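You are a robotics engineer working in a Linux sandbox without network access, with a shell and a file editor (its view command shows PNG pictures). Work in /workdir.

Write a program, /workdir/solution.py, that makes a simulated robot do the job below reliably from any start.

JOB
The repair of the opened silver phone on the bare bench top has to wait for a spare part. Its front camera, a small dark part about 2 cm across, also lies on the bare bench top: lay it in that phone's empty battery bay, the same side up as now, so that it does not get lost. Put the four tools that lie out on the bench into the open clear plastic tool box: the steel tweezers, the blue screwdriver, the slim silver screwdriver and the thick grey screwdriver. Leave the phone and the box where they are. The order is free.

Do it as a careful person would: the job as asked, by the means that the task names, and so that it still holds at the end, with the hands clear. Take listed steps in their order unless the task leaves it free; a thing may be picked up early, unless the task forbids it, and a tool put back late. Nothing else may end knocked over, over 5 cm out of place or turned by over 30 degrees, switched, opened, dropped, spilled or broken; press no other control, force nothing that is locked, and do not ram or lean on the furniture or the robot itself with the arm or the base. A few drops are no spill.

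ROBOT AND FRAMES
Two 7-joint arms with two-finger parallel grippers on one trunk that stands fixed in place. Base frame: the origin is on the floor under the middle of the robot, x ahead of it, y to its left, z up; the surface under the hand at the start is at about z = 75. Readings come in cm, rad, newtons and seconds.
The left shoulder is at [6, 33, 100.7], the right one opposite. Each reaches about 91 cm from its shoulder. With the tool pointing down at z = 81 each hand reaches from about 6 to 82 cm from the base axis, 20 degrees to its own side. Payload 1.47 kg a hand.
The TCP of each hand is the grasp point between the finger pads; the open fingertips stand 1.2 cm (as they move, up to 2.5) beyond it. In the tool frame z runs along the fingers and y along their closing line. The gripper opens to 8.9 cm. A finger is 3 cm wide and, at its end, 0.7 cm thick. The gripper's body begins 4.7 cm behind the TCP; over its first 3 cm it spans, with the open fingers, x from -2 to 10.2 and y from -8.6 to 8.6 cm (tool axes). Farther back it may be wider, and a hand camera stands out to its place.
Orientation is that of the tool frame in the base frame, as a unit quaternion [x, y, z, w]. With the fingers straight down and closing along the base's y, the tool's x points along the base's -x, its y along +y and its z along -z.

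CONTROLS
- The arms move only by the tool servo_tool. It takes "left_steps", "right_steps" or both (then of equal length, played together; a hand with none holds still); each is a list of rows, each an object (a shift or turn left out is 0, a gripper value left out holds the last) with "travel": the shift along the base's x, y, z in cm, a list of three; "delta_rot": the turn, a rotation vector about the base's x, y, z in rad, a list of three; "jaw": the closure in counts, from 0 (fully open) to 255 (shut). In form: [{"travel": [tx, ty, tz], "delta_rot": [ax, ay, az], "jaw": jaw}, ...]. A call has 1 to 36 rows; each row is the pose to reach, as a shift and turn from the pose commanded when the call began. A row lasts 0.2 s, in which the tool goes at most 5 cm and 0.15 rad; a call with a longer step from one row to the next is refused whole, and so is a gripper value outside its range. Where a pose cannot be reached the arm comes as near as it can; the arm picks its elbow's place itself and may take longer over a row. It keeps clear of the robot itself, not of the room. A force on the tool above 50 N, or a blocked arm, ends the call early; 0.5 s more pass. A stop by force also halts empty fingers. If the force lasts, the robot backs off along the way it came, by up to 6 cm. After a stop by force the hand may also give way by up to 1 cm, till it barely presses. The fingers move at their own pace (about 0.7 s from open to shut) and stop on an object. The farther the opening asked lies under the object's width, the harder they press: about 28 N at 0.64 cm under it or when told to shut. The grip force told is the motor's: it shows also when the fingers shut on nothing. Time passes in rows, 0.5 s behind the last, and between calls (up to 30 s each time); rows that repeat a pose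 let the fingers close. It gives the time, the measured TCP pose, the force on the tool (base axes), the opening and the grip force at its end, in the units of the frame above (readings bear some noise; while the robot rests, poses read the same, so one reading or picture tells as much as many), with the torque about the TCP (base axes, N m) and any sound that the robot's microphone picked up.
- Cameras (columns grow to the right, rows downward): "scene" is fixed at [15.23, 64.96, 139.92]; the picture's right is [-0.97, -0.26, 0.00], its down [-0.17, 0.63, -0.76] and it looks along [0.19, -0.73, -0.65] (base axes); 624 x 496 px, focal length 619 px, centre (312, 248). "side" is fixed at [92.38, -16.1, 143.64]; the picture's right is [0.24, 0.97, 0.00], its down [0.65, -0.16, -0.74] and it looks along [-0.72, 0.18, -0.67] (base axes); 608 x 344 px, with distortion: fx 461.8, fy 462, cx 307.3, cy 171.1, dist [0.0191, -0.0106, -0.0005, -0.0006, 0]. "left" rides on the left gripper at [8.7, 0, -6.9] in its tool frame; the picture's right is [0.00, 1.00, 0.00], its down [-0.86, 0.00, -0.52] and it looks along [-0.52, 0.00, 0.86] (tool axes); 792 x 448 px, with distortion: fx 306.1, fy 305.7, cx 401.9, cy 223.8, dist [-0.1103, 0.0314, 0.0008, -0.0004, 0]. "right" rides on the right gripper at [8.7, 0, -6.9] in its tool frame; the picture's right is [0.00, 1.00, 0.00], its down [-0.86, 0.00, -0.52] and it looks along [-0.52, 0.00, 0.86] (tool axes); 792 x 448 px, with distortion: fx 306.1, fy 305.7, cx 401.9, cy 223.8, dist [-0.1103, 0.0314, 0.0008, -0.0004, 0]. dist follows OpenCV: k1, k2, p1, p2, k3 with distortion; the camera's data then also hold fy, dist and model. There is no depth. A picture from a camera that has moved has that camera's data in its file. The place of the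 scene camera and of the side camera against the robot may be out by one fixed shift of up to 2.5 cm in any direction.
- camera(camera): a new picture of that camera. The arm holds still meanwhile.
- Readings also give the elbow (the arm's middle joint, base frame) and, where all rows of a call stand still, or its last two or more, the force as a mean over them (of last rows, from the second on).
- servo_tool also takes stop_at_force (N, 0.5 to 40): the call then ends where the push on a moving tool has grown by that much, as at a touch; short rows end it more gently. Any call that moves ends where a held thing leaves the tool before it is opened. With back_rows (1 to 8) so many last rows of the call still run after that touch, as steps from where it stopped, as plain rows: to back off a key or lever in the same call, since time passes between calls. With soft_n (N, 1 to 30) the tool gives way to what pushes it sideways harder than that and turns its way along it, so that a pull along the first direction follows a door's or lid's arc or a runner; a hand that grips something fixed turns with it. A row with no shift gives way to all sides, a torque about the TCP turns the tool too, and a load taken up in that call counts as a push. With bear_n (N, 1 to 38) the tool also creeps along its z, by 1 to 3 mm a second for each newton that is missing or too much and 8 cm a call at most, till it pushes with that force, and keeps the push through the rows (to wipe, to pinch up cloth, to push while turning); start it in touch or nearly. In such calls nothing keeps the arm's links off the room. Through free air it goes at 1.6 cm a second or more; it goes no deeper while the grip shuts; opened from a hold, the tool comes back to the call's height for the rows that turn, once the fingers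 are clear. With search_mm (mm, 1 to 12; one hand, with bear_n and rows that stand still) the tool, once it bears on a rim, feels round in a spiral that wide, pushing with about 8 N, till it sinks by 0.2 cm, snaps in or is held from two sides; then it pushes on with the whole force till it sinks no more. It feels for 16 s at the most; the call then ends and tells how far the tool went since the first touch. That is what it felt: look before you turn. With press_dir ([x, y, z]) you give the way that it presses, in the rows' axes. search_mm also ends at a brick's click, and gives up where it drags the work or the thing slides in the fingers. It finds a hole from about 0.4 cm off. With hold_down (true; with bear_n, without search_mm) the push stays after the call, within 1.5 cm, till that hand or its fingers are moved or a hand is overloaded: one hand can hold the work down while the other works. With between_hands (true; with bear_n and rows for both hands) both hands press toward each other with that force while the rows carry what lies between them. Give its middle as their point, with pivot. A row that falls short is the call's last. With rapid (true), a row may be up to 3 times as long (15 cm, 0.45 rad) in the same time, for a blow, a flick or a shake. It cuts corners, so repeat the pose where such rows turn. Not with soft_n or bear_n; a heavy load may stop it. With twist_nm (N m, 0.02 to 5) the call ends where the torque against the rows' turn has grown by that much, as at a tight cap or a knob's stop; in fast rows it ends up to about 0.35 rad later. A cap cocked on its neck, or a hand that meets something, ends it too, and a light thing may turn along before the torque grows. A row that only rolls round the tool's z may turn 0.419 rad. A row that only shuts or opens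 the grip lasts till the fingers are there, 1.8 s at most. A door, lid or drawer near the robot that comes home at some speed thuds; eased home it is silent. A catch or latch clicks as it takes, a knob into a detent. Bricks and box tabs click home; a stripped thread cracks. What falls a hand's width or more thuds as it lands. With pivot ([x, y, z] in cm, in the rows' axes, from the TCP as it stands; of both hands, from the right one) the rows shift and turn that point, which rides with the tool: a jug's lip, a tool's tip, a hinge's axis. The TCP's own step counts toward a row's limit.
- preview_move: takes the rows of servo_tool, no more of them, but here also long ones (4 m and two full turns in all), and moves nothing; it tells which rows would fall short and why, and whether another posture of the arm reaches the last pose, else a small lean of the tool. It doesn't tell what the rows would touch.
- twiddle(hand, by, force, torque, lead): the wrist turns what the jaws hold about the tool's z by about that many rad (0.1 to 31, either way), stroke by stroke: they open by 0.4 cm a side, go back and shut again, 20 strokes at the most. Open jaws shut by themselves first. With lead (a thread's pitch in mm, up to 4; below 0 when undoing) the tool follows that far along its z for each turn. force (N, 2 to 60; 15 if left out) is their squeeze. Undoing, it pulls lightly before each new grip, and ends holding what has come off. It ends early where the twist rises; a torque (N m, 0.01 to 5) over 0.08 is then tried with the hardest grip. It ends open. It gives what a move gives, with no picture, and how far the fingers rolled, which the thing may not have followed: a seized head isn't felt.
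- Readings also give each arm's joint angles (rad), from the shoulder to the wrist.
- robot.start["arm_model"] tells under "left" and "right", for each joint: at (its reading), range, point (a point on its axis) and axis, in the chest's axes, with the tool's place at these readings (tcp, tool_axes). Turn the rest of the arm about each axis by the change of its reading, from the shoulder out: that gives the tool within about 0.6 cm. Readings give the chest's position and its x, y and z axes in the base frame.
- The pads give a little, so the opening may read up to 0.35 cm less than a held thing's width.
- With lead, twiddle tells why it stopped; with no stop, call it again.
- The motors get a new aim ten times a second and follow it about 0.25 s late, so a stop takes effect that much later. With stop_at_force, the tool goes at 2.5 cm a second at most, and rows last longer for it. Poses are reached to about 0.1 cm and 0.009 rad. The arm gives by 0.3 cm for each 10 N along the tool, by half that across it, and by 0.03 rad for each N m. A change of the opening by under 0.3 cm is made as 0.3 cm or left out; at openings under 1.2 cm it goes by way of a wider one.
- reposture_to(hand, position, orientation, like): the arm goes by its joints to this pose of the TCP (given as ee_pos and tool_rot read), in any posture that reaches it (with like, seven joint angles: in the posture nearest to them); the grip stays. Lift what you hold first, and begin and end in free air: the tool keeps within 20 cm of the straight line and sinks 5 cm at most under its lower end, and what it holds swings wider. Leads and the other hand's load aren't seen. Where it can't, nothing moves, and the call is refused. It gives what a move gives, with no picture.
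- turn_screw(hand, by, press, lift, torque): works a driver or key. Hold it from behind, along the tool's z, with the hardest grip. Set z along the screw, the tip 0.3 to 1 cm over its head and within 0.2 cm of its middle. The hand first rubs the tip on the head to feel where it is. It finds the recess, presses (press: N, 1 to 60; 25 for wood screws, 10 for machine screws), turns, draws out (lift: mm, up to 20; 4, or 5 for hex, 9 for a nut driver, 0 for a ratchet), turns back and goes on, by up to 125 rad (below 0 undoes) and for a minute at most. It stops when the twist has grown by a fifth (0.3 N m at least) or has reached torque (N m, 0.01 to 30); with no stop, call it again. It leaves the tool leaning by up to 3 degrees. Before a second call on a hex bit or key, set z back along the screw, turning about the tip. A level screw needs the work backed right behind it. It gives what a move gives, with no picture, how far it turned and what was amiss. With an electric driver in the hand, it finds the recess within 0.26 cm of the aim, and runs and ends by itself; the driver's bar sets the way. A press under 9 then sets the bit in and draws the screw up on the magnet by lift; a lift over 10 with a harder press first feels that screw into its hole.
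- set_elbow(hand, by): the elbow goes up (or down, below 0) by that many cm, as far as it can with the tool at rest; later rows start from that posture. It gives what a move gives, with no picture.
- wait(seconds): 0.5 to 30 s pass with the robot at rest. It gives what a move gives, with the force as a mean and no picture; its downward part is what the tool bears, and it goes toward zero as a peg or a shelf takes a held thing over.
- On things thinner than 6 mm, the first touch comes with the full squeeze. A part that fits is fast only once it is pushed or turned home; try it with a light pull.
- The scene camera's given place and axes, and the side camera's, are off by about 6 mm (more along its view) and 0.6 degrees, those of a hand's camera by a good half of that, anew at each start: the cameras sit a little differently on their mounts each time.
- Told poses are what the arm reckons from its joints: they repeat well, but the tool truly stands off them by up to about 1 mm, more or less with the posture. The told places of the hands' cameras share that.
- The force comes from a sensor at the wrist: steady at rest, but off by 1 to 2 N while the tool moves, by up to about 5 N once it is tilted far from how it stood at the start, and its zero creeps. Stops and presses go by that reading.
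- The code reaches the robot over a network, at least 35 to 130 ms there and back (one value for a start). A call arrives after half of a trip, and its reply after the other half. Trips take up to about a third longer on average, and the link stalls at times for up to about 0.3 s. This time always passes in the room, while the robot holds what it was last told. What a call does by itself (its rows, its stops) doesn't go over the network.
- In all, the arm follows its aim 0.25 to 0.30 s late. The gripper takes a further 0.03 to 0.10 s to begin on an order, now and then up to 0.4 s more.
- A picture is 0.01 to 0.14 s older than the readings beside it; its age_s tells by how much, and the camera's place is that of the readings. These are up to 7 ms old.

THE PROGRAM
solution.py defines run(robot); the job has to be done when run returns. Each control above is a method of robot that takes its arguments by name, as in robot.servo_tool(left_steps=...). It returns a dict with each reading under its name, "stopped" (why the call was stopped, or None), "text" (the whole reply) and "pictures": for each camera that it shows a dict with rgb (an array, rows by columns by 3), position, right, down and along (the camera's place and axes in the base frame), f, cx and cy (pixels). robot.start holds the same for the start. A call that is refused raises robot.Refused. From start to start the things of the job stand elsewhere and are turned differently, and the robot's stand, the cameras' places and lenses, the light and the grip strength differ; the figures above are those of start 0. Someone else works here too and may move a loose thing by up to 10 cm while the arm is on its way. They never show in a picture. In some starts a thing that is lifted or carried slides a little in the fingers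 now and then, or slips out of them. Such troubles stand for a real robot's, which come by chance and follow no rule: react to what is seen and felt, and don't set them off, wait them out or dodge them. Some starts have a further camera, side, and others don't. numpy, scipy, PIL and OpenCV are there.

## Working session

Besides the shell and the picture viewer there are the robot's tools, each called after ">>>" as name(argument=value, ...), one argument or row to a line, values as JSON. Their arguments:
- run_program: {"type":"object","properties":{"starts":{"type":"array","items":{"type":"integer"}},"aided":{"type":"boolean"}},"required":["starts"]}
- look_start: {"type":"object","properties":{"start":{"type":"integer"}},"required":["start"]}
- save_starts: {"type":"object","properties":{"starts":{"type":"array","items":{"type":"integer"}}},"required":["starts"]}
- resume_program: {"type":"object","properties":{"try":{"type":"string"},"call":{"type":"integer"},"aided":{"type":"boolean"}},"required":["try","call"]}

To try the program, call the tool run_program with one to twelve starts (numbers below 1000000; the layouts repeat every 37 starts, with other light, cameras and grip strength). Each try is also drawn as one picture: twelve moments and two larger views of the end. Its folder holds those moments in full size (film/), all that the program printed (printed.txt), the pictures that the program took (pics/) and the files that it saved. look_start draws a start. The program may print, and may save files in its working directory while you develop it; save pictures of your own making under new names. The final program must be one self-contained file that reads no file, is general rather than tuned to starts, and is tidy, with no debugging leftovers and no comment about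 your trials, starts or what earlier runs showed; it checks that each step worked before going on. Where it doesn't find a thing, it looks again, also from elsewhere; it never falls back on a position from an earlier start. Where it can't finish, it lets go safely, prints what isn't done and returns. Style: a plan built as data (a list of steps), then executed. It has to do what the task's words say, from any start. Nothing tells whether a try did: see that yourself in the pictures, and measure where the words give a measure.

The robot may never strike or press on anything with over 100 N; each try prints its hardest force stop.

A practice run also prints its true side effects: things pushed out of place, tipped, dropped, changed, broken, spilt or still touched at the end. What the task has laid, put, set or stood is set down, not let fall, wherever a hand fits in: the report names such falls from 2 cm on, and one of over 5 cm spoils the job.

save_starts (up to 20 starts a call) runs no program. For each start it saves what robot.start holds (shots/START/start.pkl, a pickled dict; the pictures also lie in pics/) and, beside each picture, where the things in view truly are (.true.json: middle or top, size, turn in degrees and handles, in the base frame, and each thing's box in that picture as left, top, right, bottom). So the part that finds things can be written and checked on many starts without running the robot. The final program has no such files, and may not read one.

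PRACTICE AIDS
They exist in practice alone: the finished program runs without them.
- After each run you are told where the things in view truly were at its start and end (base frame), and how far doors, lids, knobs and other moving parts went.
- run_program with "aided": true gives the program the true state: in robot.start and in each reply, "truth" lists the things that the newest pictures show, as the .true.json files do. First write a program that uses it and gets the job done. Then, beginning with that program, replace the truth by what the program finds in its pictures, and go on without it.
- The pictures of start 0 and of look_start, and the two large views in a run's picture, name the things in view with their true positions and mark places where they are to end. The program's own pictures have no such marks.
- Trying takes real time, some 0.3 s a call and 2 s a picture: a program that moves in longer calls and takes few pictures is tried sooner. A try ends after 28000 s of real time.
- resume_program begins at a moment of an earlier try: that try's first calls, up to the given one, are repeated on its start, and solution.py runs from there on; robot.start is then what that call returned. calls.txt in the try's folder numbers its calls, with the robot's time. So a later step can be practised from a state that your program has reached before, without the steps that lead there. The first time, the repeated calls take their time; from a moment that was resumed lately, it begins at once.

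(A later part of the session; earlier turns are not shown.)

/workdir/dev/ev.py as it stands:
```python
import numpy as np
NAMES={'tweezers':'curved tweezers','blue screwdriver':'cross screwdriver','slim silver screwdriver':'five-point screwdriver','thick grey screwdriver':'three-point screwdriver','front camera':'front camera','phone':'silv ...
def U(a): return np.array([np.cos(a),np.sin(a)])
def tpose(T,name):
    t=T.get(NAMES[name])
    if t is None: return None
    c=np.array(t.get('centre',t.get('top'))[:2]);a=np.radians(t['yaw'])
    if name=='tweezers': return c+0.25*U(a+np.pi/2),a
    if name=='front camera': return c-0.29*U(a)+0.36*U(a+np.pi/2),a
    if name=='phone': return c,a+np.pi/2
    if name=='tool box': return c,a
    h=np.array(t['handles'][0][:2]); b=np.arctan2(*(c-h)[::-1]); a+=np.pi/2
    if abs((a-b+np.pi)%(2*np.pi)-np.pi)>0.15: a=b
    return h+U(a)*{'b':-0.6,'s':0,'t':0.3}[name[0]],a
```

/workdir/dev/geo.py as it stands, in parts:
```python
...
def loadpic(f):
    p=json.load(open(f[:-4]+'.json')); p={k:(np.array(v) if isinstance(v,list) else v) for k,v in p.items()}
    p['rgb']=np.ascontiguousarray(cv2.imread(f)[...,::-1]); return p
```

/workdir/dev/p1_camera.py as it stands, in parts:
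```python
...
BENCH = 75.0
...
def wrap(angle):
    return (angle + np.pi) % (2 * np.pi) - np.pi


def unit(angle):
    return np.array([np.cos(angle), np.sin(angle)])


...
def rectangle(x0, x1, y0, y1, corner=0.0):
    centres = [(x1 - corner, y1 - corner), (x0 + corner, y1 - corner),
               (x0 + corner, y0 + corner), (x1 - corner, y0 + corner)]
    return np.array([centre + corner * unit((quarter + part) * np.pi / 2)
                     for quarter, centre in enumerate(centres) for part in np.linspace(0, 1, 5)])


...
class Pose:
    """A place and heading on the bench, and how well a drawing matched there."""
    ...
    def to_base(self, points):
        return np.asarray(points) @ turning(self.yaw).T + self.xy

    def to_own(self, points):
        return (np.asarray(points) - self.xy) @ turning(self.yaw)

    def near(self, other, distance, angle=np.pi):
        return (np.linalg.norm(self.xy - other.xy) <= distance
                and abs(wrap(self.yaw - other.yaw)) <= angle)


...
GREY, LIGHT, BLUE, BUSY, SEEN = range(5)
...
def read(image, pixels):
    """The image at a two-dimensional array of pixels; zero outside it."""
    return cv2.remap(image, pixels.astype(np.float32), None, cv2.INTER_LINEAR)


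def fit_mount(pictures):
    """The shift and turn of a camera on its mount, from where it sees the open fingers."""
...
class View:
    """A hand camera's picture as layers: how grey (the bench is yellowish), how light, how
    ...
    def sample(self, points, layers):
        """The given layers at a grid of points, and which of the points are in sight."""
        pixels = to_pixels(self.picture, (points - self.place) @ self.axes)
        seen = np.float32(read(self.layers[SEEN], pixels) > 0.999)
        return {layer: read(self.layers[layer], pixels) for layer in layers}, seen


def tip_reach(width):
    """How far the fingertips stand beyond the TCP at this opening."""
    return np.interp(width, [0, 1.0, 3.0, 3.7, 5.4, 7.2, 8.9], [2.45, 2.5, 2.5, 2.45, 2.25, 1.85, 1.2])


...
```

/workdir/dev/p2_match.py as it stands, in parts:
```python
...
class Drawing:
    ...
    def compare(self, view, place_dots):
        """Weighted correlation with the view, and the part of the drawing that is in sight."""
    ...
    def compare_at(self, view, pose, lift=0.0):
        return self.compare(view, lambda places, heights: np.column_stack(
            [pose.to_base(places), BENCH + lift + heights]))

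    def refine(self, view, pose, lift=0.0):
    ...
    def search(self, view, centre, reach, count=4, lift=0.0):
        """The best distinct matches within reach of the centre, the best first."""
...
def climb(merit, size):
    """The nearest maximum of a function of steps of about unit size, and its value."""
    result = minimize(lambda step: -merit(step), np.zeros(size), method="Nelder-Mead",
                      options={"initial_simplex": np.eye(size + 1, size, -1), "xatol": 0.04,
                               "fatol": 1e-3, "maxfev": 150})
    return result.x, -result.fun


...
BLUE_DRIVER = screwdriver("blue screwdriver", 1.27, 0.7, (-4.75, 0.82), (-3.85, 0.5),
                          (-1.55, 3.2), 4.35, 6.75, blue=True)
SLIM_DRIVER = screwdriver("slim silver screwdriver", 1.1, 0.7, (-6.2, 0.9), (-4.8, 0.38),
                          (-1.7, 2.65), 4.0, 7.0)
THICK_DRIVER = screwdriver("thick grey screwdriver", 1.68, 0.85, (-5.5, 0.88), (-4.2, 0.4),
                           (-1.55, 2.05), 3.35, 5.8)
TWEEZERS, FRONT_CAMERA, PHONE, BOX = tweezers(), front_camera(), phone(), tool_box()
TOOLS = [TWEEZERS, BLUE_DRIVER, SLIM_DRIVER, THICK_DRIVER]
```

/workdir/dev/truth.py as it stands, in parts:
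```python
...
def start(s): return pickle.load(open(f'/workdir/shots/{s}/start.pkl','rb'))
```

```bash
cd /workdir/dev && df -h /workdir | tail -1 && cat > p3_sight.py <<'E'

# ---------------------------------------------------------------- telling the things apart

def border(outlines, distance):
    """Points all round the outlines, at this distance from their hull."""
    hull = cv2.convexHull(np.float32([point + distance * unit(angle)
                                      for point in np.concatenate(outlines)
                                      for angle in np.arange(12) * np.pi / 6]))[:, 0]
    loop = np.vstack([hull, hull[:1]])
    way = np.r_[0, np.cumsum(np.linalg.norm(np.diff(loop, axis=0), axis=1))]
    return np.column_stack([np.interp(np.arange(0, way[-1], 0.25), way, axis) for axis in loop.T])


def layers_at(view, pose, places, height):
    points = np.column_stack([pose.to_base(places), np.full(len(places), BENCH + height)])
    layers, seen = view.sample(points[None], [GREY, LIGHT, BLUE, BUSY])
    return {layer: values[seen > 0] for layer, values in layers.items()}


def stands_free(thing, view, pose):
    """Whether the match lies on a plain surface, and not amid clutter or on the mat."""
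    around = layers_at(view, pose, border(thing.outlines, 0.9), thing.drawing.height)
    if len(around[BUSY]) < 20:
        return False
    plain = np.mean((around[BUSY] < 0.4) & (around[LIGHT] > np.percentile(around[LIGHT], 80) - 0.45))
    return plain > (0.8 if thing is FRONT_CAMERA else 0.55) and np.mean(around[BLUE] > 0.2) < 0.2


def best_explanation(tool, view, pose):
    """Whether the match has this tool's colour, and no other tool fits it better."""
    body = layers_at(view, pose, np.linspace((-3, 0), (3, 0), 20), tool.drawing.height)
    around = layers_at(view, pose, border(tool.outlines, 0.9), tool.drawing.height)
    if len(body[BLUE]) < 10 or (np.median(body[BLUE]) > 0.2) != tool.blue:
        return False
    if tool.blue:
        return True
    if np.median(body[LIGHT]) < np.median(around[LIGHT]) - 0.5:
        return False
    rivals = [other.drawing.search(view, pose.xy, 2.0, count=1)[0]
              for other in TOOLS if other is not tool and not other.blue]
    return all(rival.score < pose.score or abs(pose.to_own(rival.xy)[1]) > 0.7 for rival in rivals)


def in_tray(box, points, margin=0.0):
    return bool(np.all(np.abs(box.to_own(points)) < np.array(TRAY) + margin))


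def in_bay(phone_pose, points, margin=0.0):
    return bool(np.all(np.abs(phone_pose.to_own(points)) < np.array(BAY) + margin))


def find(thing, view, centre, reach, box=None):
    """Where the thing lies in this view, or None. Tools inside the box are passed over."""
    for pose in thing.drawing.search(view, centre, reach, count=3 + int(reach / 5)):
        if pose.score < thing.least_score:
            break
        if thing.drawing.compare_at(view, pose)[1] < 0.6:
            continue
        if thing is not BOX and not stands_free(thing, view, pose):
            continue
        if thing in TOOLS and (box and in_tray(box, pose.xy, 0.8)
                               or not best_explanation(thing, view, pose)):
            continue
        return pose
    return None


def seat_in_hand(tool, view, turn):
    """How a held tool sits: how far it has slid toward its tip, how far its tip is pitched up,
    and how well that matches. The turn is the tool's heading less the hand's yaw."""
    ahead = -np.cos(turn) * view.tool_axes[:, 0]
    up = -view.tool_axes[:, 2]
    pivot = view.tool_place - (tip_reach(tool.width) - tool.drawing.height) * up

    def merit(slide, pitch):
        axis = np.cos(pitch) * ahead + np.sin(pitch) * up
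        return tool.drawing.compare(view, lambda places, _: (
            pivot + (places[:, :1] + slide) * axis + places[:, 1:] * np.cross(up, ahead)))[0]

    slide, pitch = max(product(np.arange(-4, 4.1, 0.4), np.arange(-0.48, 0.49, 0.12)),
                       key=lambda seat: merit(*seat))
    step, score = climb(lambda step: merit(slide + 0.3 * step[0], pitch + 0.08 * step[1]), 2)
    return slide + 0.3 * step[0], pitch + 0.08 * step[1], score


TRAY, BAY = (8.4, 4.65), (4.5, 1.9)

E
cat > p4_hand.py <<'E'

# ---------------------------------------------------------------- moving a hand

OPEN = 8.88
TIPS = 2.5
HOVER = 6.0
SHOULDER = {"left": np.array([6.0, 33.0]), "right": np.array([6.0, -33.0])}


class Setback(Exception):
    """A step did not work out; it may be tried afresh."""


@dataclass
class Stance:
    """A hand's place, the height of its nearly shut fingertips over the bench, and its turn.
    The camera stands behind the hand as seen along the yaw; a lean tips its view downward."""
    xy: np.ndarray
    height: float
    yaw: float
    lean: float = 0.0

    def numbers(self):
        return np.r_[self.xy, BENCH + TIPS + self.height, self.yaw, self.lean]


def orientation(yaw, lean):
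    return Rotation.from_euler("yz", [np.pi + lean, yaw])


def jaw_counts(opening):
    return int(np.clip(round(255 * (1 - opening / OPEN)), 0, 255))


class Hand:
    def __init__(self, robot, side):
        self.robot, self.side = robot, side
        self.readings = robot.start
        self.yaw = self.lean = 0.0
        self.finger_pictures, self.mount = [], np.zeros(6)
        self.note(robot.start, 0.0)

    def note(self, reply, expected_yaw):
        """Takes in a reply; the yaw is kept unwrapped, as the wrist is wound."""
        self.readings = reply
        axes = Rotation.from_quat(self.reading("tool_rot")).as_matrix()
        self.yaw = expected_yaw + wrap(np.arctan2(-axes[0, 1], axes[1, 1]) - expected_yaw)
        self.lean = np.arcsin(axes[2, 0])
        return reply["stopped"]

    def reading(self, name):
        return self.readings[f"{self.side}_{name}"]

    @property
    def xy(self):
        return np.array(self.reading("ee_pos")[:2])

    @property
    def height(self):
        return self.reading("ee_pos")[2] - BENCH - TIPS

    @property
    def width(self):
        return self.reading("width")

    @property
    def holding(self):
        return self.width > 0.3 and self.reading("grasp_force") > 4

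    def easy_yaw(self, xy):
        """The yaw at which the last joint is in the middle of its range at this place."""
        dx, dy = xy - SHOULDER[self.side]
        return np.arctan2(dy, dx) + (3.0 if self.side == "left" else -3.0)

    def strain(self, xy, yaw):
        return abs(wrap(yaw - self.easy_yaw(xy)))

    def stance(self, xy, height, yaw, lean=0.0):
        easy = self.easy_yaw(np.asarray(xy))
        return Stance(np.asarray(xy, float), height, easy + wrap(yaw - easy), lean)

    def path(self, stances, pace):
        """Evenly spaced poses from here through the stances."""
        poses = [Stance(self.xy, self.height, self.yaw, self.lean).numbers()]
        for stance in stances:
            change = stance.numbers() - poses[-1]
            steps = max(np.linalg.norm(change[:3]) / pace, np.linalg.norm(change[3:]) / 0.13, 1)
            poses.extend(np.linspace(poses[-1], stance.numbers(), int(np.ceil(steps)) + 1)[1:])
        return poses[1:]

    def rows(self, poses):
        place = np.array(self.reading("ee_pos"))
        back = Rotation.from_quat(self.reading("tool_rot")).inv()
        return [{"travel": (pose[:3] - place).tolist(),
                 "delta_rot": (orientation(*pose[3:]) * back).as_rotvec().tolist()} for pose in poses]

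    def servo(self, rows, expected_yaw, **options):
        return self.note(self.robot.servo_tool(**{f"{self.side}_steps": rows}, **options), expected_yaw)

    def follow(self, stances, pace, opening=None, **options):
        """Goes through the stances; tells why it stopped early, if it did."""
        poses = self.path(stances, pace)
        for first in range(0, len(poses), 36):
            part = poses[first:first + 36]
            rows = self.rows(part)
            if opening is not None:
                rows[0]["jaw"] = jaw_counts(opening)
            stopped = self.servo(rows, (self.yaw + part[-1][3]) / 2, **options)
            if stopped:
                return stopped
        return None

    def go(self, *stances, pace=3.0, opening=None):
        stopped = self.follow(stances, pace, opening)
        goal = stances[-1]
        if stopped:
            raise Setback(f"the {self.side} hand was {stopped}")
        if (np.linalg.norm(np.r_[self.xy - goal.xy, self.height - goal.height]) > 0.6
                or abs(self.yaw - goal.yaw) > 0.06):
            raise Setback(f"the {self.side} hand fell short of its aim")

    def rise(self, height, pace=1.0):
        if self.height < height - 0.2:
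            self.go(Stance(self.xy, height, self.yaw), pace=pace)

    def touch_down(self, aim, slow_from, lowest):
        """Sinks at the aim until something is touched; tells whether that happened."""
        if self.height > slow_from + 0.3:
            if self.follow([Stance(aim.xy, slow_from, aim.yaw)], 0.35, stop_at_force=4):
                return True
        return bool(self.follow([Stance(aim.xy, lowest, aim.yaw)], 0.1, stop_at_force=3))

    def shift_up(self, distance):
        self.servo([{"travel": [0, 0, distance]}], self.yaw)

    def set_jaws(self, *openings):
        self.servo([{"jaw": jaw_counts(opening)} for opening in openings], self.yaw)

    def view_of(self, picture):
        if self.width > OPEN - 0.15 and len(self.finger_pictures) < 4:
            self.finger_pictures.append(picture)
            self.mount = fit_mount(self.finger_pictures)
        return View(picture, self.mount, self.width)

    def look(self):
        return self.view_of(self.robot.camera(camera=self.side)["pictures"][self.side])

E
cat > p5_job.py <<'E'

# ---------------------------------------------------------------- the job

@dataclass
class Step:
    """Lay the thing into the holder, at this place and heading in the holder's own frame."""
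    thing: Thing
    holder: Thing
    hand: str
    place: tuple
    heading: float = np.pi


PLAN = [
    Step(FRONT_CAMERA, PHONE, "left", (-1.6, 0.0)),
    Step(TWEEZERS, BOX, "right", (1.1, 1.45)),
    Step(BLUE_DRIVER, BOX, "right", (2.9, 2.7)),
    Step(SLIM_DRIVER, BOX, "right", (1.45, -2.6)),
    Step(THICK_DRIVER, BOX, "right", (2.15, -0.2)),
]

ATTEMPTS = 6
ARM_REACH = 66.0
AISLE_X = 25.0
PARKS = {"left": ((24, 46), 19, np.pi / 2), "right": ((42, -36), 21, -np.pi / 2, 0.45)}
LOOKOUTS = [((42, 2), 22, -np.pi / 2, 0.5), ((42, -36), 21, -np.pi / 2, 0.45),
            ((36, -14), 14, -np.pi / 2, 0.3), ((52, -14), 14, -np.pi / 2, 0.3),
            ((52, 6), 13, -np.pi / 2, 0.5), ((35, 6), 13, -np.pi / 2, 0.5),
            ((40, -38), 14, -np.pi, 0.0)]
CARRY = {PHONE: 1.7, BOX: 3.8}


def gap(points, obstacles):
    """The least distance from the points to the obstacles' outlines; below 0 within one."""
    return min((-cv2.pointPolygonTest(outline, (float(x), float(y)), True)
                for outline in obstacles for x, y in points), default=10.0)


class Job:
    def __init__(self, robot):
        self.robot = robot
        self.hands = {side: Hand(robot, side) for side in SHOULDER}
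        self.known = {}

    # -- getting about

    def park(self, hand):
        """The left hand comes and goes by the free aisle before the bench, clear of the fan."""
        goal = hand.stance(*PARKS[hand.side])
        if np.linalg.norm(hand.xy - goal.xy) > 1:
            hand.rise(HOVER)
            aisle = Stance(np.array([AISLE_X, hand.xy[1]]), goal.height, np.clip(hand.yaw, 0.3, np.pi))
            hand.go(*([aisle, goal] if hand.side == "left" else [goal]))

    def visit(self, hand, goal):
        """Takes the empty, open hand to the goal, with the other one out of the way."""
        self.park(self.hands["right" if hand.side == "left" else "left"])
        hand.rise(HOVER)
        way = [goal]
        if hand.side == "left" and hand.xy[0] < AISLE_X + 1:
            way.insert(0, Stance(np.array([AISLE_X, goal.xy[1]]), hand.height, hand.yaw))
        hand.go(*way, opening=OPEN)
        if hand.width < OPEN - 0.15:
            hand.set_jaws(OPEN)

    # -- finding things

    def take_stock(self, view, things):
        centre = np.array([46.0, np.clip(view.place[1], -30, 12)])
        for thing in things:
            pose = find(thing, view, centre, 25, self.known.get(BOX))
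            if pose:
                self.known[thing] = pose

    def survey(self, things):
        """Looks from one lookout after another until all these things are found."""
        hand = self.hands["right"]
        for lookout in LOOKOUTS:
            missing = [thing for thing in things if thing not in self.known]
            if not missing:
                return
            self.visit(hand, hand.stance(*lookout))
            self.take_stock(hand.look(), missing)

    def where(self, thing):
        self.survey([thing])
        if thing not in self.known:
            raise Setback(f"the {thing.name} is nowhere to be seen")
        return self.known[thing]

    def track(self, thing, view):
        """Finds the thing again, near where it was last known to be."""
        last = self.known.pop(thing)
        for reach in (2, 13):
            pose = find(thing, view, last.xy, reach, self.known.get(BOX))
            if pose:
                self.known[thing] = pose
                return pose
        raise Setback(f"the {thing.name} is no longer where it was")

    def obstacles(self, but):
        return [np.float32(pose.to_base(outline)) for thing, pose in self.known.items()
                if thing is not but for outline in thing.outlines]

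    # -- picking up

    def room_to_grip(self, thing, pose, turn):
        """The best (merit, place, opening) for the fingers to come down beside the thing."""
        obstacles = [outline for outline in self.obstacles(thing) if gap([pose.xy], [outline]) < 7]
        if thing is FRONT_CAMERA:
            choices = product([0.0], [(0.9, 0.9), (0.5, 0.5)])
        else:
            choices = product(np.arange(-1.5, 1.6, 0.5), product([0.9, 0.5, 0.25], repeat=2))
        options = []
        for along, (left, right) in choices:
            grip = Pose(Pose(pose.xy, pose.yaw - turn).to_base((along, (left - right) / 2)), pose.yaw - turn)
            opening = thing.width + left + right
            finger = border([rectangle(-1.5, 1.5, opening / 2, opening / 2 + 0.85)], 0.01)
            room = gap(grip.to_base(np.vstack([finger, -finger])), obstacles)
            merit = min(room, 0.25) + 0.3 * min(room, 0.7) - 0.08 * abs(along) + 0.08 * (left + right)
            options.append((merit, grip.xy, opening))
        return max(options, key=lambda option: option[0])

    def choose_turn(self, hand, thing, pose, goal):
        """The thing's heading less the hand's yaw that suits the wrist here and at the goal."""
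        if thing is FRONT_CAMERA:
            return max(np.arange(4) * np.pi / 2, key=lambda turn: (
                self.room_to_grip(thing, pose, turn)[0] - 0.05 * wrap(pose.yaw - turn - np.pi / 2) ** 2))
        return min((0.0, np.pi), key=lambda turn: max(hand.strain(pose.xy, pose.yaw - turn),
                                                      hand.strain(goal.xy, goal.yaw - turn)))

    def pick(self, hand, thing, goal):
        """Grips the thing where it lies, and returns its turn in the hand."""
        expected = self.known[thing]
        turn = self.choose_turn(hand, thing, expected, goal)
        self.visit(hand, hand.stance(expected.xy, HOVER, expected.yaw - turn))
        pose = self.track(thing, hand.look())
        if not pose.near(expected, 1.5, 0.2):
            raise Setback(f"the {thing.name} lies otherwise than expected")
        _, place, opening = self.room_to_grip(thing, pose, turn)
        aim = Stance(place, 2.8, hand.yaw + wrap(pose.yaw - turn - hand.yaw))
        hand.set_jaws(opening)
        hand.go(aim, pace=1.2)
        if not thing.drawing.refine(hand.look(), pose).near(pose, 0.6, 0.15):
            raise Setback(f"the {thing.name} has moved")
        hand.touch_down(aim, 0.6, -0.4)
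        if hand.height > 0.35:
            raise Setback(f"the fingers met something beside the {thing.name}")
        hand.set_jaws(*np.arange(opening - 0.4, thing.width - 0.4, -0.38), 0)
        if not hand.holding or abs(hand.width - thing.width) > 0.45:
            raise Setback(f"the fingers did not close on the {thing.name}")
        return turn

    # -- laying down

    def carry(self, hand, thing, turn, *stances, pace):
        try:
            hand.go(*stances, pace=pace)
        finally:
            self.known[thing] = Pose(hand.xy, hand.yaw + turn)
        if not hand.holding:
            raise Setback(f"the {thing.name} slipped out of the fingers")

    def let_go(self, hand):
        hand.shift_up(0.12)
        hand.set_jaws(hand.width + 0.65)
        hand.rise(HOVER)

    def goal_of(self, step):
        holder = self.where(step.holder)
        return Pose(holder.to_base(step.place), holder.yaw + step.heading)

    def pass_across(self, thing):
        """The left hand lays the thing on a free spot that the right hand reaches."""
        hand, pose = self.hands["left"], self.known[thing]
        among = cv2.convexHull(np.float32([other.xy for other in self.known.values()]))
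        obstacles, room = self.obstacles(thing), border(thing.outlines, 0.01)[::3]
        spots = [Pose(pose.xy - shift, pose.yaw + twist)
                 for shift in product(range(-4, 21, 2), range(0, 27, 2))
                 for twist in (0, -0.8, 0.8, 1.57)
                 if np.linalg.norm(pose.xy - shift - SHOULDER["right"]) < ARM_REACH - 3
                 and gap([pose.xy - shift], [among]) < 0]
        if not spots:
            raise Setback(f"there is no free spot to pass the {thing.name} across")
        spot = max(spots, key=lambda spot: min(gap(spot.to_base(room), obstacles), 4)
                   - 0.03 * np.linalg.norm(spot.xy - pose.xy) - 0.1 * abs(spot.yaw - pose.yaw))
        turn = self.pick(hand, thing, spot)
        aim = hand.stance(spot.xy, 2.6, spot.yaw - turn)
        self.carry(hand, thing, turn, Stance(hand.xy, aim.height, hand.yaw), aim, pace=1.5)
        hand.touch_down(aim, 0.7, -0.4)
        self.let_go(hand)

    def lay(self, step):
        thing, hand = step.thing, self.hands[step.hand]
        goal = self.goal_of(step)
        if np.linalg.norm(self.where(thing).xy - SHOULDER[step.hand]) > ARM_REACH:
            self.pass_across(thing)
        turn = self.pick(hand, thing, goal)
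        height = CARRY[step.holder]
        self.carry(hand, thing, turn, Stance(hand.xy, height, hand.yaw), pace=0.8)
        if thing in TOOLS:
            seat_in_hand(thing, hand.look(), turn)

        def aim_for(slide):
            goal = self.goal_of(step)
            if thing is FRONT_CAMERA:
                yaw = np.pi / 2 + wrap(2 * goal.yaw) / 2
                return hand.stance(goal.xy, height, yaw)
            return hand.stance(goal.to_base((-slide, 0)), height, goal.yaw - turn)

        aim = aim_for(0.0)
        self.carry(hand, thing, turn, Stance(0.75 * hand.xy + 0.25 * aim.xy, height, hand.yaw), aim, pace=2.2)
        view = hand.look()
        seen = step.holder.drawing.refine(view, self.known[step.holder])
        if seen.score > 0.4:
            self.known[step.holder] = seen
        slide = seat_in_hand(thing, view, turn)[0] if thing in TOOLS else 0.0
        aim = aim_for(0.0)
        self.carry(hand, thing, turn, aim, pace=1.0)
        if thing is FRONT_CAMERA:
            hand.touch_down(aim, 1.0, -0.3)
        else:
            hand.touch_down(aim, 2.8, 0.6)
        self.let_go(hand)
        hand.set_jaws(OPEN)
        view = hand.look()
        seen = step.holder.drawing.refine(view, self.known[step.holder])
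        if seen.score > 0.4:
            self.known[step.holder] = seen
        del self.known[thing]

    def recover(self):
        """Sets down whatever is held, and lifts both hands clear."""
        for hand in self.hands.values():
            if hand.holding:
                hand.touch_down(Stance(hand.xy, 0, hand.yaw), 2.8, -0.4)
                self.let_go(hand)
            elif hand.height < HOVER:
                hand.follow([Stance(hand.xy, HOVER, hand.yaw)], 1.0)

    def attempt(self, step):
        for _ in range(ATTEMPTS):
            try:
                self.lay(step)
                return True
            except (Setback, self.robot.Refused) as setback:
                print(f"{step.thing.name}: {setback}")
                self.recover()
        return False

    def do(self, plan):
        pictures = self.robot.start["pictures"]
        self.hands["right"].view_of(pictures["right"])
        self.take_stock(self.hands["left"].view_of(pictures["left"]), [PHONE, FRONT_CAMERA])
        right = self.hands["right"]
        self.visit(right, right.stance(*LOOKOUTS[1]))
        self.take_stock(right.look(), [BOX])
        self.survey([BOX, PHONE, FRONT_CAMERA] + TOOLS)
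        undone = [step for step in plan if not self.attempt(step)]
        for hand in self.hands.values():
            self.park(hand)
        for step in undone:
            print(f"Not done: the {step.thing.name} is not in the {step.holder.name}.")


def run(robot):
    Job(robot).do(PLAN)
E
cat > wrapdev.py <<'E'


import pickle as _pk, time as _time, traceback as _tb, sys as _sys
_sys.path.insert(0,'/workdir/dev')
_LOG=open('dev.txt','w'); _PICS=[]; _T={}
def _log(*a): print(*a,file=_LOG,flush=True)
EVSRC
def _fmt(p): return None if p is None else f"({p.xy[0]:.2f},{p.xy[1]:.2f},{np.degrees(p.yaw):.0f}) s={p.score:.2f}"
def _err(name,p):
    t=tpose(_T,name)
    if t is None: return ''
    P=Pose(*t)
    if p is None: return ' TRUE '+_fmt(P)
    e=P.to_own(p.xy); return f" err({e[0]:.2f},{e[1]:.2f},{np.degrees(wrap(p.yaw-P.yaw)):.1f})"
class _Proxy:
    def __init__(s,r):
        s.r=r; s.start=r.start; s.Refused=r.Refused; s.st=r.start; s.tr(r.start)
    def tr(s,rep):
        for t in rep.get('truth') or []:
            if t['name'] in NAMES.values():
                o=_T.get(t['name']); c=t.get('centre',t.get('top'))
                if o and np.linalg.norm(np.array(o.get('centre',o.get('top')))-c)>0.35: _log('      T',t['name'],c,t['yaw'],t.get('tilt'))
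            _T[t['name']]=t
    def __getattr__(s,n):
        def f(**k):
            rep=getattr(s.r,n)(**k)
            if n=='camera':
                s.tr(rep); c=k['camera']
                _PICS.append(dict(cam=c,st={a:b for a,b in s.st.items() if a not in('pictures','truth','arm_model','text')},T=dict(_T),tag=_tb.extract_stack()[-3].name+':'+_CUR[0]))
                _log('  pic',len(_PICS)-1,_PICS[-1]['tag']); _pk.dump(_PICS,open('meta.pkl','wb'))
            elif 'left_ee_pos' in rep:
                s.st=rep; h='left' if 'left_steps' in k or k.get('hand')=='left' else 'right'
                a=Rotation.from_quat(rep[h+'_tool_rot']).as_matrix()
                _log('    mv',rep['clock'],h[0],rep[h+'_ee_pos'],'yaw %.0f'%np.degrees(np.arctan2(-a[0,1],a[1,1])),'w',rep[h+'_width'],'g',rep[h+'_grasp_force'],'F',rep[h+'_wrist_force'],'j',np.round(rep[h+'_joint angles'],1).tolist(),(rep['stopped'] or '').split(':')[-1][:32])
                s.tr(rep)
            return rep
        return f
_CUR=['']
_find=find
def find(thing,view,centre,reach,*a,**k):
    p=_find(thing,view,centre,reach,*a,**k); _log('  find',thing.name,reach,_fmt(p),_err(thing.name,p)); return p
def _wrapf(name):
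    g=globals()[name]
    def f(*a,**k):
        r=g(*a,**k); th=[x.name for x in a if isinstance(x,Thing)]
        _log('  '+name,th,(_fmt(r)+(_err(th[0],r) if th else '')) if isinstance(r,Pose) else r if r is None or isinstance(r,bool) else np.round(r,2) if not hasattr(r,'__dict__') else {x:np.round(y,2).tolist() for x,y in r.__dict__.items()}); return r
    globals()[name]=f
for _n in ('seat_in_hand','confirm','find_in_box','find_in_bay','find_holder','find_on_box','find_on_phone'):
    if _n in globals(): _wrapf(_n)
_lay=Job.lay
def _l(s,step):
    _CUR[0]=step.thing.name; _log('LAY',step.thing.name)
    try: return _lay(s,step)
    except Exception as e: _log('SETBACK',e); raise
Job.lay=_l
_run=run
def run(robot):
    t=_time.process_time()
    try: _run(_Proxy(robot))
    except Exception: _log(_tb.format_exc()); raise
    finally: _log('CPU',_time.process_time()-t)
E
cat > build.sh <<'E'
cd /workdir/dev
cat p1_camera.py p2_match.py p3_sight.py p4_hand.py p5_job.py > sol.py
cp sol.py ../solution.py
if [ "$1" != final ]; then python3 -c "
print(open('wrapdev.py').read().replace('EVSRC',open('ev.py').read()))" >> ../solution.py; fi
python3 -c "import sol"
E
cat > runlog.py <<'E'
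import pickle,glob,numpy as np
from geo import loadpic
import sol
class Run:
    def __init__(s,d):
        s.d=d if d.startswith('/') else '/workdir/runs/'+d
        s.meta=pickle.load(open(s.d+'/meta.pkl','rb'))
        s.files=[f for f in sorted(glob.glob(s.d+'/pics/*.png')) if '/000_' not in f]
        assert len(s.files)==len(s.meta),(d,len(s.files),len(s.meta))
        s.M={}
    def mount(s,h):
        if h not in s.M:
            ps=[s.d+f'/pics/000_{h}.png']+[f for f,m in zip(s.files,s.meta) if m['cam']==h and m['st'][h+'_width']>8.73]
            s.M[h]=sol.fit_mount([loadpic(f) for f in ps[:4]])
        return s.M[h]
    def view(s,i):
        m=s.meta[i];h=m['cam']
        return sol.View(loadpic(s.files[i]),s.mount(h),m['st'][h+'_width'])
E
bash build.sh
```

```text
/dev/vda        252G  1.8G   80G   3% /
```

>>> run_program(
  starts=[2,5,7],
  aided=true,
)

```text
start 2: the program ran to its end; ended at 238 s after 136 calls; force stops 0; side effects: none; picture: runs/007_start2/film.png
truly, at the start (base frame, cm): front camera middle [39.1, 16.0, 75.2], turned -26.0 degrees; silver housing battery bay top [41.6, 23.9, 75.1], turned -90.0 degrees; curved tweezers middle [45.6, 5.7, 75.1], turned 80.0 degrees; clear tool box top [44.3, -27.9, 75.2], turned 71.0 degrees; five-point screwdriver middle [36.2, -10.0, 75.6], turned -90.0 degrees; cross screwdriver middle [36.8, -5.0, 75.7], turned -91.0 degrees; three-point screwdriver middle [37.2, -14.0, 75.8], turned -97.0 degrees; fan rotor middle [54.7, 30.9, 115.6], turned to -0.2 degrees (shut 0.0, open 360.0); fan dial middle [51.6, 38.1, 95.1], turned to 0.0 degrees (shut 0.0, open 120.0); tilting fan head middle [54.7, 33.9, 115.7], turned to -0.0 degrees (shut 0.0, open 30.0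); logic board middle [42.9, 22.1, 75.3], turned -90.0 degrees; opened phone middle [42.0, 23.0, 75.3], turned -90.0 degrees; speaker module middle [37.0, 21.0, 75.3], turned -90.0 degrees; rear camera middle [48.1, 20.9, 75.3], turned -90.0 degrees; tweezer arm middle [45.2, 4.8, 75.5], turned to 3.2 degrees (shut 0.0, open 3.0); table fan middle [55.1, 37.4, 93.5], turned -90.0 degrees
truly, at the end (base frame, cm): front camera middle [40.2, 23.6, 75.3], turned -1.0 degrees; silver housing battery bay top [41.6, 23.9, 75.1], turned -90.0 degrees; curved tweezers middle [43.3, -26.6, 76.3], turned -109.0 degrees; clear tool box top [44.4, -28.0, 75.2], turned 71.0 degrees; five-point screwdriver middle [47.1, -28.8, 76.6], turned 152.0 degrees; cross screwdriver middle [42.4, -25.7, 76.8], turned 161.0 degrees; three-point screwdriver middle [37.2, -14.0, 75.9], turned -99.0 degrees; brass-capped screwdriver swivel middle [43.4, -35.0, 75.8], turned to -0.4 degrees (shut 0.0, open 360.0); flat screwdriver swivel middle [45.0, -36.1, 75.9], turned to -0.1 degrees (shut 0.0, open 360.0); cotton wad middle [40.9, -32.5, 75.8]; flat screwdriver middle [47.1, -31.2, 75.9], turned -23.0 degrees; brass-capped screwdriver middle [46.1, -29.6, 75.7], turned -26.0 degrees; ring magnet middle [43.0, -28.8, 75.7], turned 70.0 degrees; tweezer arm middle [43.9, -25.8, 76.7], turned to 3.2 degrees (shut 0.0, open 3.0); tool box middle [44.6, -28.0, 76.2], turned 71.0 degrees; tool box lid middle [34.7, -24.6, 76.1], turned to 188.0 degrees (shut 0.0, open 188.0)
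truly, parts that move: fan rotor turns from 0 (shut) to 360 (open) degrees: -0.2 at the start, -0.2 to -0.2 on the way, -0.2 at the end; fan dial turns from 0 (shut) to 120 (open) degrees: 0 at the start, 0 to 0 on the way, 0 at the end; tilting fan head turns from 0 (shut) to 30 (open) degrees: -0 at the start, -0 to -0 on the way, -0 at the end; tweezer arm turns from 0 (shut) to 3 (open) degrees: 3.2 at the start, -0 to 3.2 on the way, 3.2 at the end; three-point screwdriver swivel turns from 0 (shut) to 360 (open) degrees: 0 at the start, -0.1 to 0 on the way, -0.1 at the end; five-point screwdriver swivel turns from 0 (shut) to 360 (open) degrees: 0.1 at the start, -0.2 to 73.9 on the way, 73.9 at the end; tool box lid turns from 0 (shut) to 188 (open) degrees: 188 at the start, 188 to 188 on the way, 188 at the end; cross screwdriver swivel turns from 0 (shut) to 360 (open) degrees: 0.1 at the start, -0.3 to 0.1 on the way, -0 at the end
thick grey screwdriver: the fingers met something beside the thick grey screwdriver
thick grey screwdriver: the fingers met something beside the thick grey screwdriver
thick grey screwdriver: the fingers met something beside the thick grey screwdriver
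thick grey screwdriver: the fingers met something beside the thick grey screwdriver
thick grey screwdriver: the fingers met something beside the thick grey screwdriver
thick grey screwdriver: the fingers met something beside the thick grey screwdriver
Not done: the thick grey screwdriver is not in the tool box.

start 5: the program ran to its end; ended at 217 s after 121 calls; force stops 0; side effects: none; picture: runs/007_start5/film.png
truly, at the start (base frame, cm): front camera middle [49.9, 18.8, 75.2], turned 72.0 degrees; silver housing battery bay top [56.6, 28.9, 75.1], turned -90.0 degrees; curved tweezers middle [58.1, 19.1, 75.1], turned 22.0 degrees; clear tool box top [48.4, -27.0, 75.2], turned 123.0 degrees; five-point screwdriver middle [51.2, -5.0, 75.6], turned -90.0 degrees; cross screwdriver middle [51.8, 0.0, 75.7], turned -91.0 degrees; three-point screwdriver middle [51.8, -10.0, 75.8], turned -90.0 degrees; three-point screwdriver swivel middle [46.3, -10.0, 75.9], turned to -0.0 degrees (shut 0.0, open 360.0); rubber press block middle [44.1, -21.4, 75.6], turned 123.0 degrees; speaker module middle [52.0, 26.0, 75.3], turned -90.0 degrees; five-point screwdriver swivel middle [44.7, -5.0, 75.9], turned to 0.1 degrees (shut 0.0, open 360.0); tweezer arm middle [57.1, 19.0, 75.5], turned to 3.2 degrees (shut 0.0, open 3.0); tool box middle [48.5, -26.9, 76.2], turned 123.0 degrees; cross screwdriver swivel middle [46.1, 0.1, 75.8], turned to 0.1 degrees (shut 0.0, open 360.0); ring magnet middle [48.2, -28.6, 75.7], turned 122.0 degrees; logic board middle [57.9, 27.1, 75.3], turned -90.0 degrees
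truly, at the end (base frame, cm): front camera middle [55.4, 29.3, 75.3], turned 89.0 degrees; silver housing battery bay top [56.6, 28.9, 75.1], turned -90.0 degrees; curved tweezers middle [46.5, -27.0, 76.3], turned -56.0 degrees; clear tool box top [48.2, -26.9, 75.2], turned 124.0 degrees; five-point screwdriver middle [50.4, -25.3, 76.6], turned -145.0 degrees; cross screwdriver middle [45.1, -27.4, 76.8], turned -147.0 degrees; three-point screwdriver middle [47.8, -25.9, 77.0], turned -145.0 degrees; tool box lid middle [39.8, -32.7, 76.1], turned to 188.0 degrees (shut 0.0, open 188.0); cotton wad middle [49.7, -32.5, 75.8]; tweezer arm middle [46.2, -26.0, 76.7], turned to 3.2 degrees (shut 0.0, open 3.0); ring magnet middle [48.0, -28.5, 75.7], turned 124.0 degrees; tool box middle [48.3, -26.9, 76.2], turned 124.0 degrees; cross screwdriver swivel middle [42.0, -22.6, 76.9], turned to 0.1 degrees (shut 0.0, open 360.0); brass-capped screwdriver swivel middle [53.2, -31.9, 75.8], turned to -0.2 degrees (shut 0.0, open 360.0); brass-capped screwdriver middle [50.5, -26.5, 75.7], turned 27.0 degrees; three-point screwdriver swivel middle [44.6, -21.3, 76.9], turned to -0.1 degrees (shut 0.0, open 360.0)
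truly, parts that move: three-point screwdriver swivel turns from 0 (shut) to 360 (open) degrees: -0 at the start, -0.2 to 0.9 on the way, -0.1 at the end; five-point screwdriver swivel turns from 0 (shut) to 360 (open) degrees: 0.1 at the start, -24.2 to 0.1 on the way, -16.4 at the end; tweezer arm turns from 0 (shut) to 3 (open) degrees: 3.2 at the start, -0 to 3.2 on the way, 3.2 at the end; cross screwdriver swivel turns from 0 (shut) to 360 (open) degrees: 0.1 at the start, -0.2 to 1 on the way, 0.1 at the end; tool box lid turns from 0 (shut) to 188 (open) degrees: 188 at the start, 188 to 188 on the way, 188 at the end; brass-capped screwdriver swivel turns from 0 (shut) to 360 (open) degrees: -0.1 at the start, -0.2 to 1.3 on the way, -0.2 at the end; flat screwdriver swivel turns from 0 (shut) to 360 (open) degrees: 0 at the start, 0 to 0 on the way, 0 at the end

start 7: the program ran to its end; ended at 184 s after 107 calls; force stops 0; side effects: none; picture: runs/007_start7/film.png
truly, at the start (base frame, cm): front camera middle [41.0, 19.0, 75.2], turned -90.0 degrees; silver housing battery bay top [46.6, 28.9, 75.1], turned -90.0 degrees; curved tweezers middle [51.6, 13.3, 75.1], turned -125.0 degrees; clear tool box top [51.0, -29.0, 75.2], turned 105.0 degrees; five-point screwdriver middle [41.2, -5.0, 75.6], turned -90.0 degrees; cross screwdriver middle [41.8, 0.0, 75.7], turned -91.0 degrees; three-point screwdriver middle [41.8, -10.0, 75.8], turned -90.0 degrees; fan rotor middle [59.7, 35.9, 115.6], turned to -0.2 degrees (shut 0.0, open 360.0); tilting fan head middle [59.7, 38.9, 115.7], turned to -0.0 degrees (shut 0.0, open 30.0); fan dial middle [56.6, 43.1, 95.1], turned to 0.0 degrees (shut 0.0, open 120.0); tweezer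 arm middle [52.3, 13.9, 75.5], turned to 3.2 degrees (shut 0.0, open 3.0); speaker module middle [42.0, 26.0, 75.3], turned -90.0 degrees; logic board middle [47.9, 27.1, 75.3], turned -90.0 degrees; opened phone middle [47.0, 28.0, 75.3], turned -90.0 degrees; rear camera middle [53.1, 25.9, 75.3], turned -90.0 degrees; three-point screwdriver swivel middle [36.3, -10.0, 75.9], turned to -0.0 degrees (shut 0.0, open 360.0)
truly, at the end (base frame, cm): front camera middle [44.6, 28.6, 75.3], turned -91.0 degrees; silver housing battery bay top [46.6, 28.9, 75.1], turned -90.0 degrees; curved tweezers middle [49.3, -27.4, 77.0], turned -76.0 degrees; clear tool box top [50.7, -29.0, 75.2], turned 106.0 degrees; five-point screwdriver middle [53.3, -28.2, 76.7], turned -164.0 degrees; cross screwdriver middle [47.7, -28.6, 76.8], turned -164.0 degrees; three-point screwdriver middle [50.9, -27.9, 77.0], turned -164.0 degrees; tool box lid middle [40.9, -31.8, 76.1], turned to 188.0 degrees (shut 0.0, open 188.0); cotton wad middle [50.4, -34.7, 75.9]; ring magnet middle [50.1, -30.4, 75.7], turned 105.0 degrees; tweezer arm middle [49.5, -26.4, 76.7], turned to 3.2 degrees (shut 0.0, open 3.0); tool box middle [50.9, -28.9, 76.2], turned 106.0 degrees; cross screwdriver swivel middle [46.2, -23.1, 76.9], turned to -0.0 degrees (shut 0.0, open 360.0); brass-capped screwdriver swivel middle [53.8, -35.3, 75.8], turned to 7.9 degrees (shut 0.0, open 360.0); brass-capped screwdriver middle [53.1, -29.3, 75.7], turned 7.0 degrees; three-point screwdriver swivel middle [49.4, -22.6, 76.9], turned to 23.4 degrees (shut 0.0, open 360.0)
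truly, parts that move: fan rotor turns from 0 (shut) to 360 (open) degrees: -0.2 at the start, -0.2 to -0.2 on the way, -0.2 at the end; tilting fan head turns from 0 (shut) to 30 (open) degrees: -0 at the start, -0 to -0 on the way, -0 at the end; fan dial turns from 0 (shut) to 120 (open) degrees: 0 at the start, 0 to 0 on the way, 0 at the end; tweezer arm turns from 0 (shut) to 3 (open) degrees: 3.2 at the start, 3.2 to 3.2 on the way, 3.2 at the end; three-point screwdriver swivel turns from 0 (shut) to 360 (open) degrees: -0 at the start, -0 to 23.4 on the way, 23.4 at the end; five-point screwdriver swivel turns from 0 (shut) to 360 (open) degrees: 0.1 at the start, -0.2 to 0.1 on the way, -0.2 at the end; cross screwdriver swivel turns from 0 (shut) to 360 (open) degrees: 0.1 at the start, -0 to 0.2 on the way, -0 at the end; tool box lid turns from 0 (shut) to 188 (open) degrees: 188 at the start, 188 to 188 on the way, 188 at the end
```

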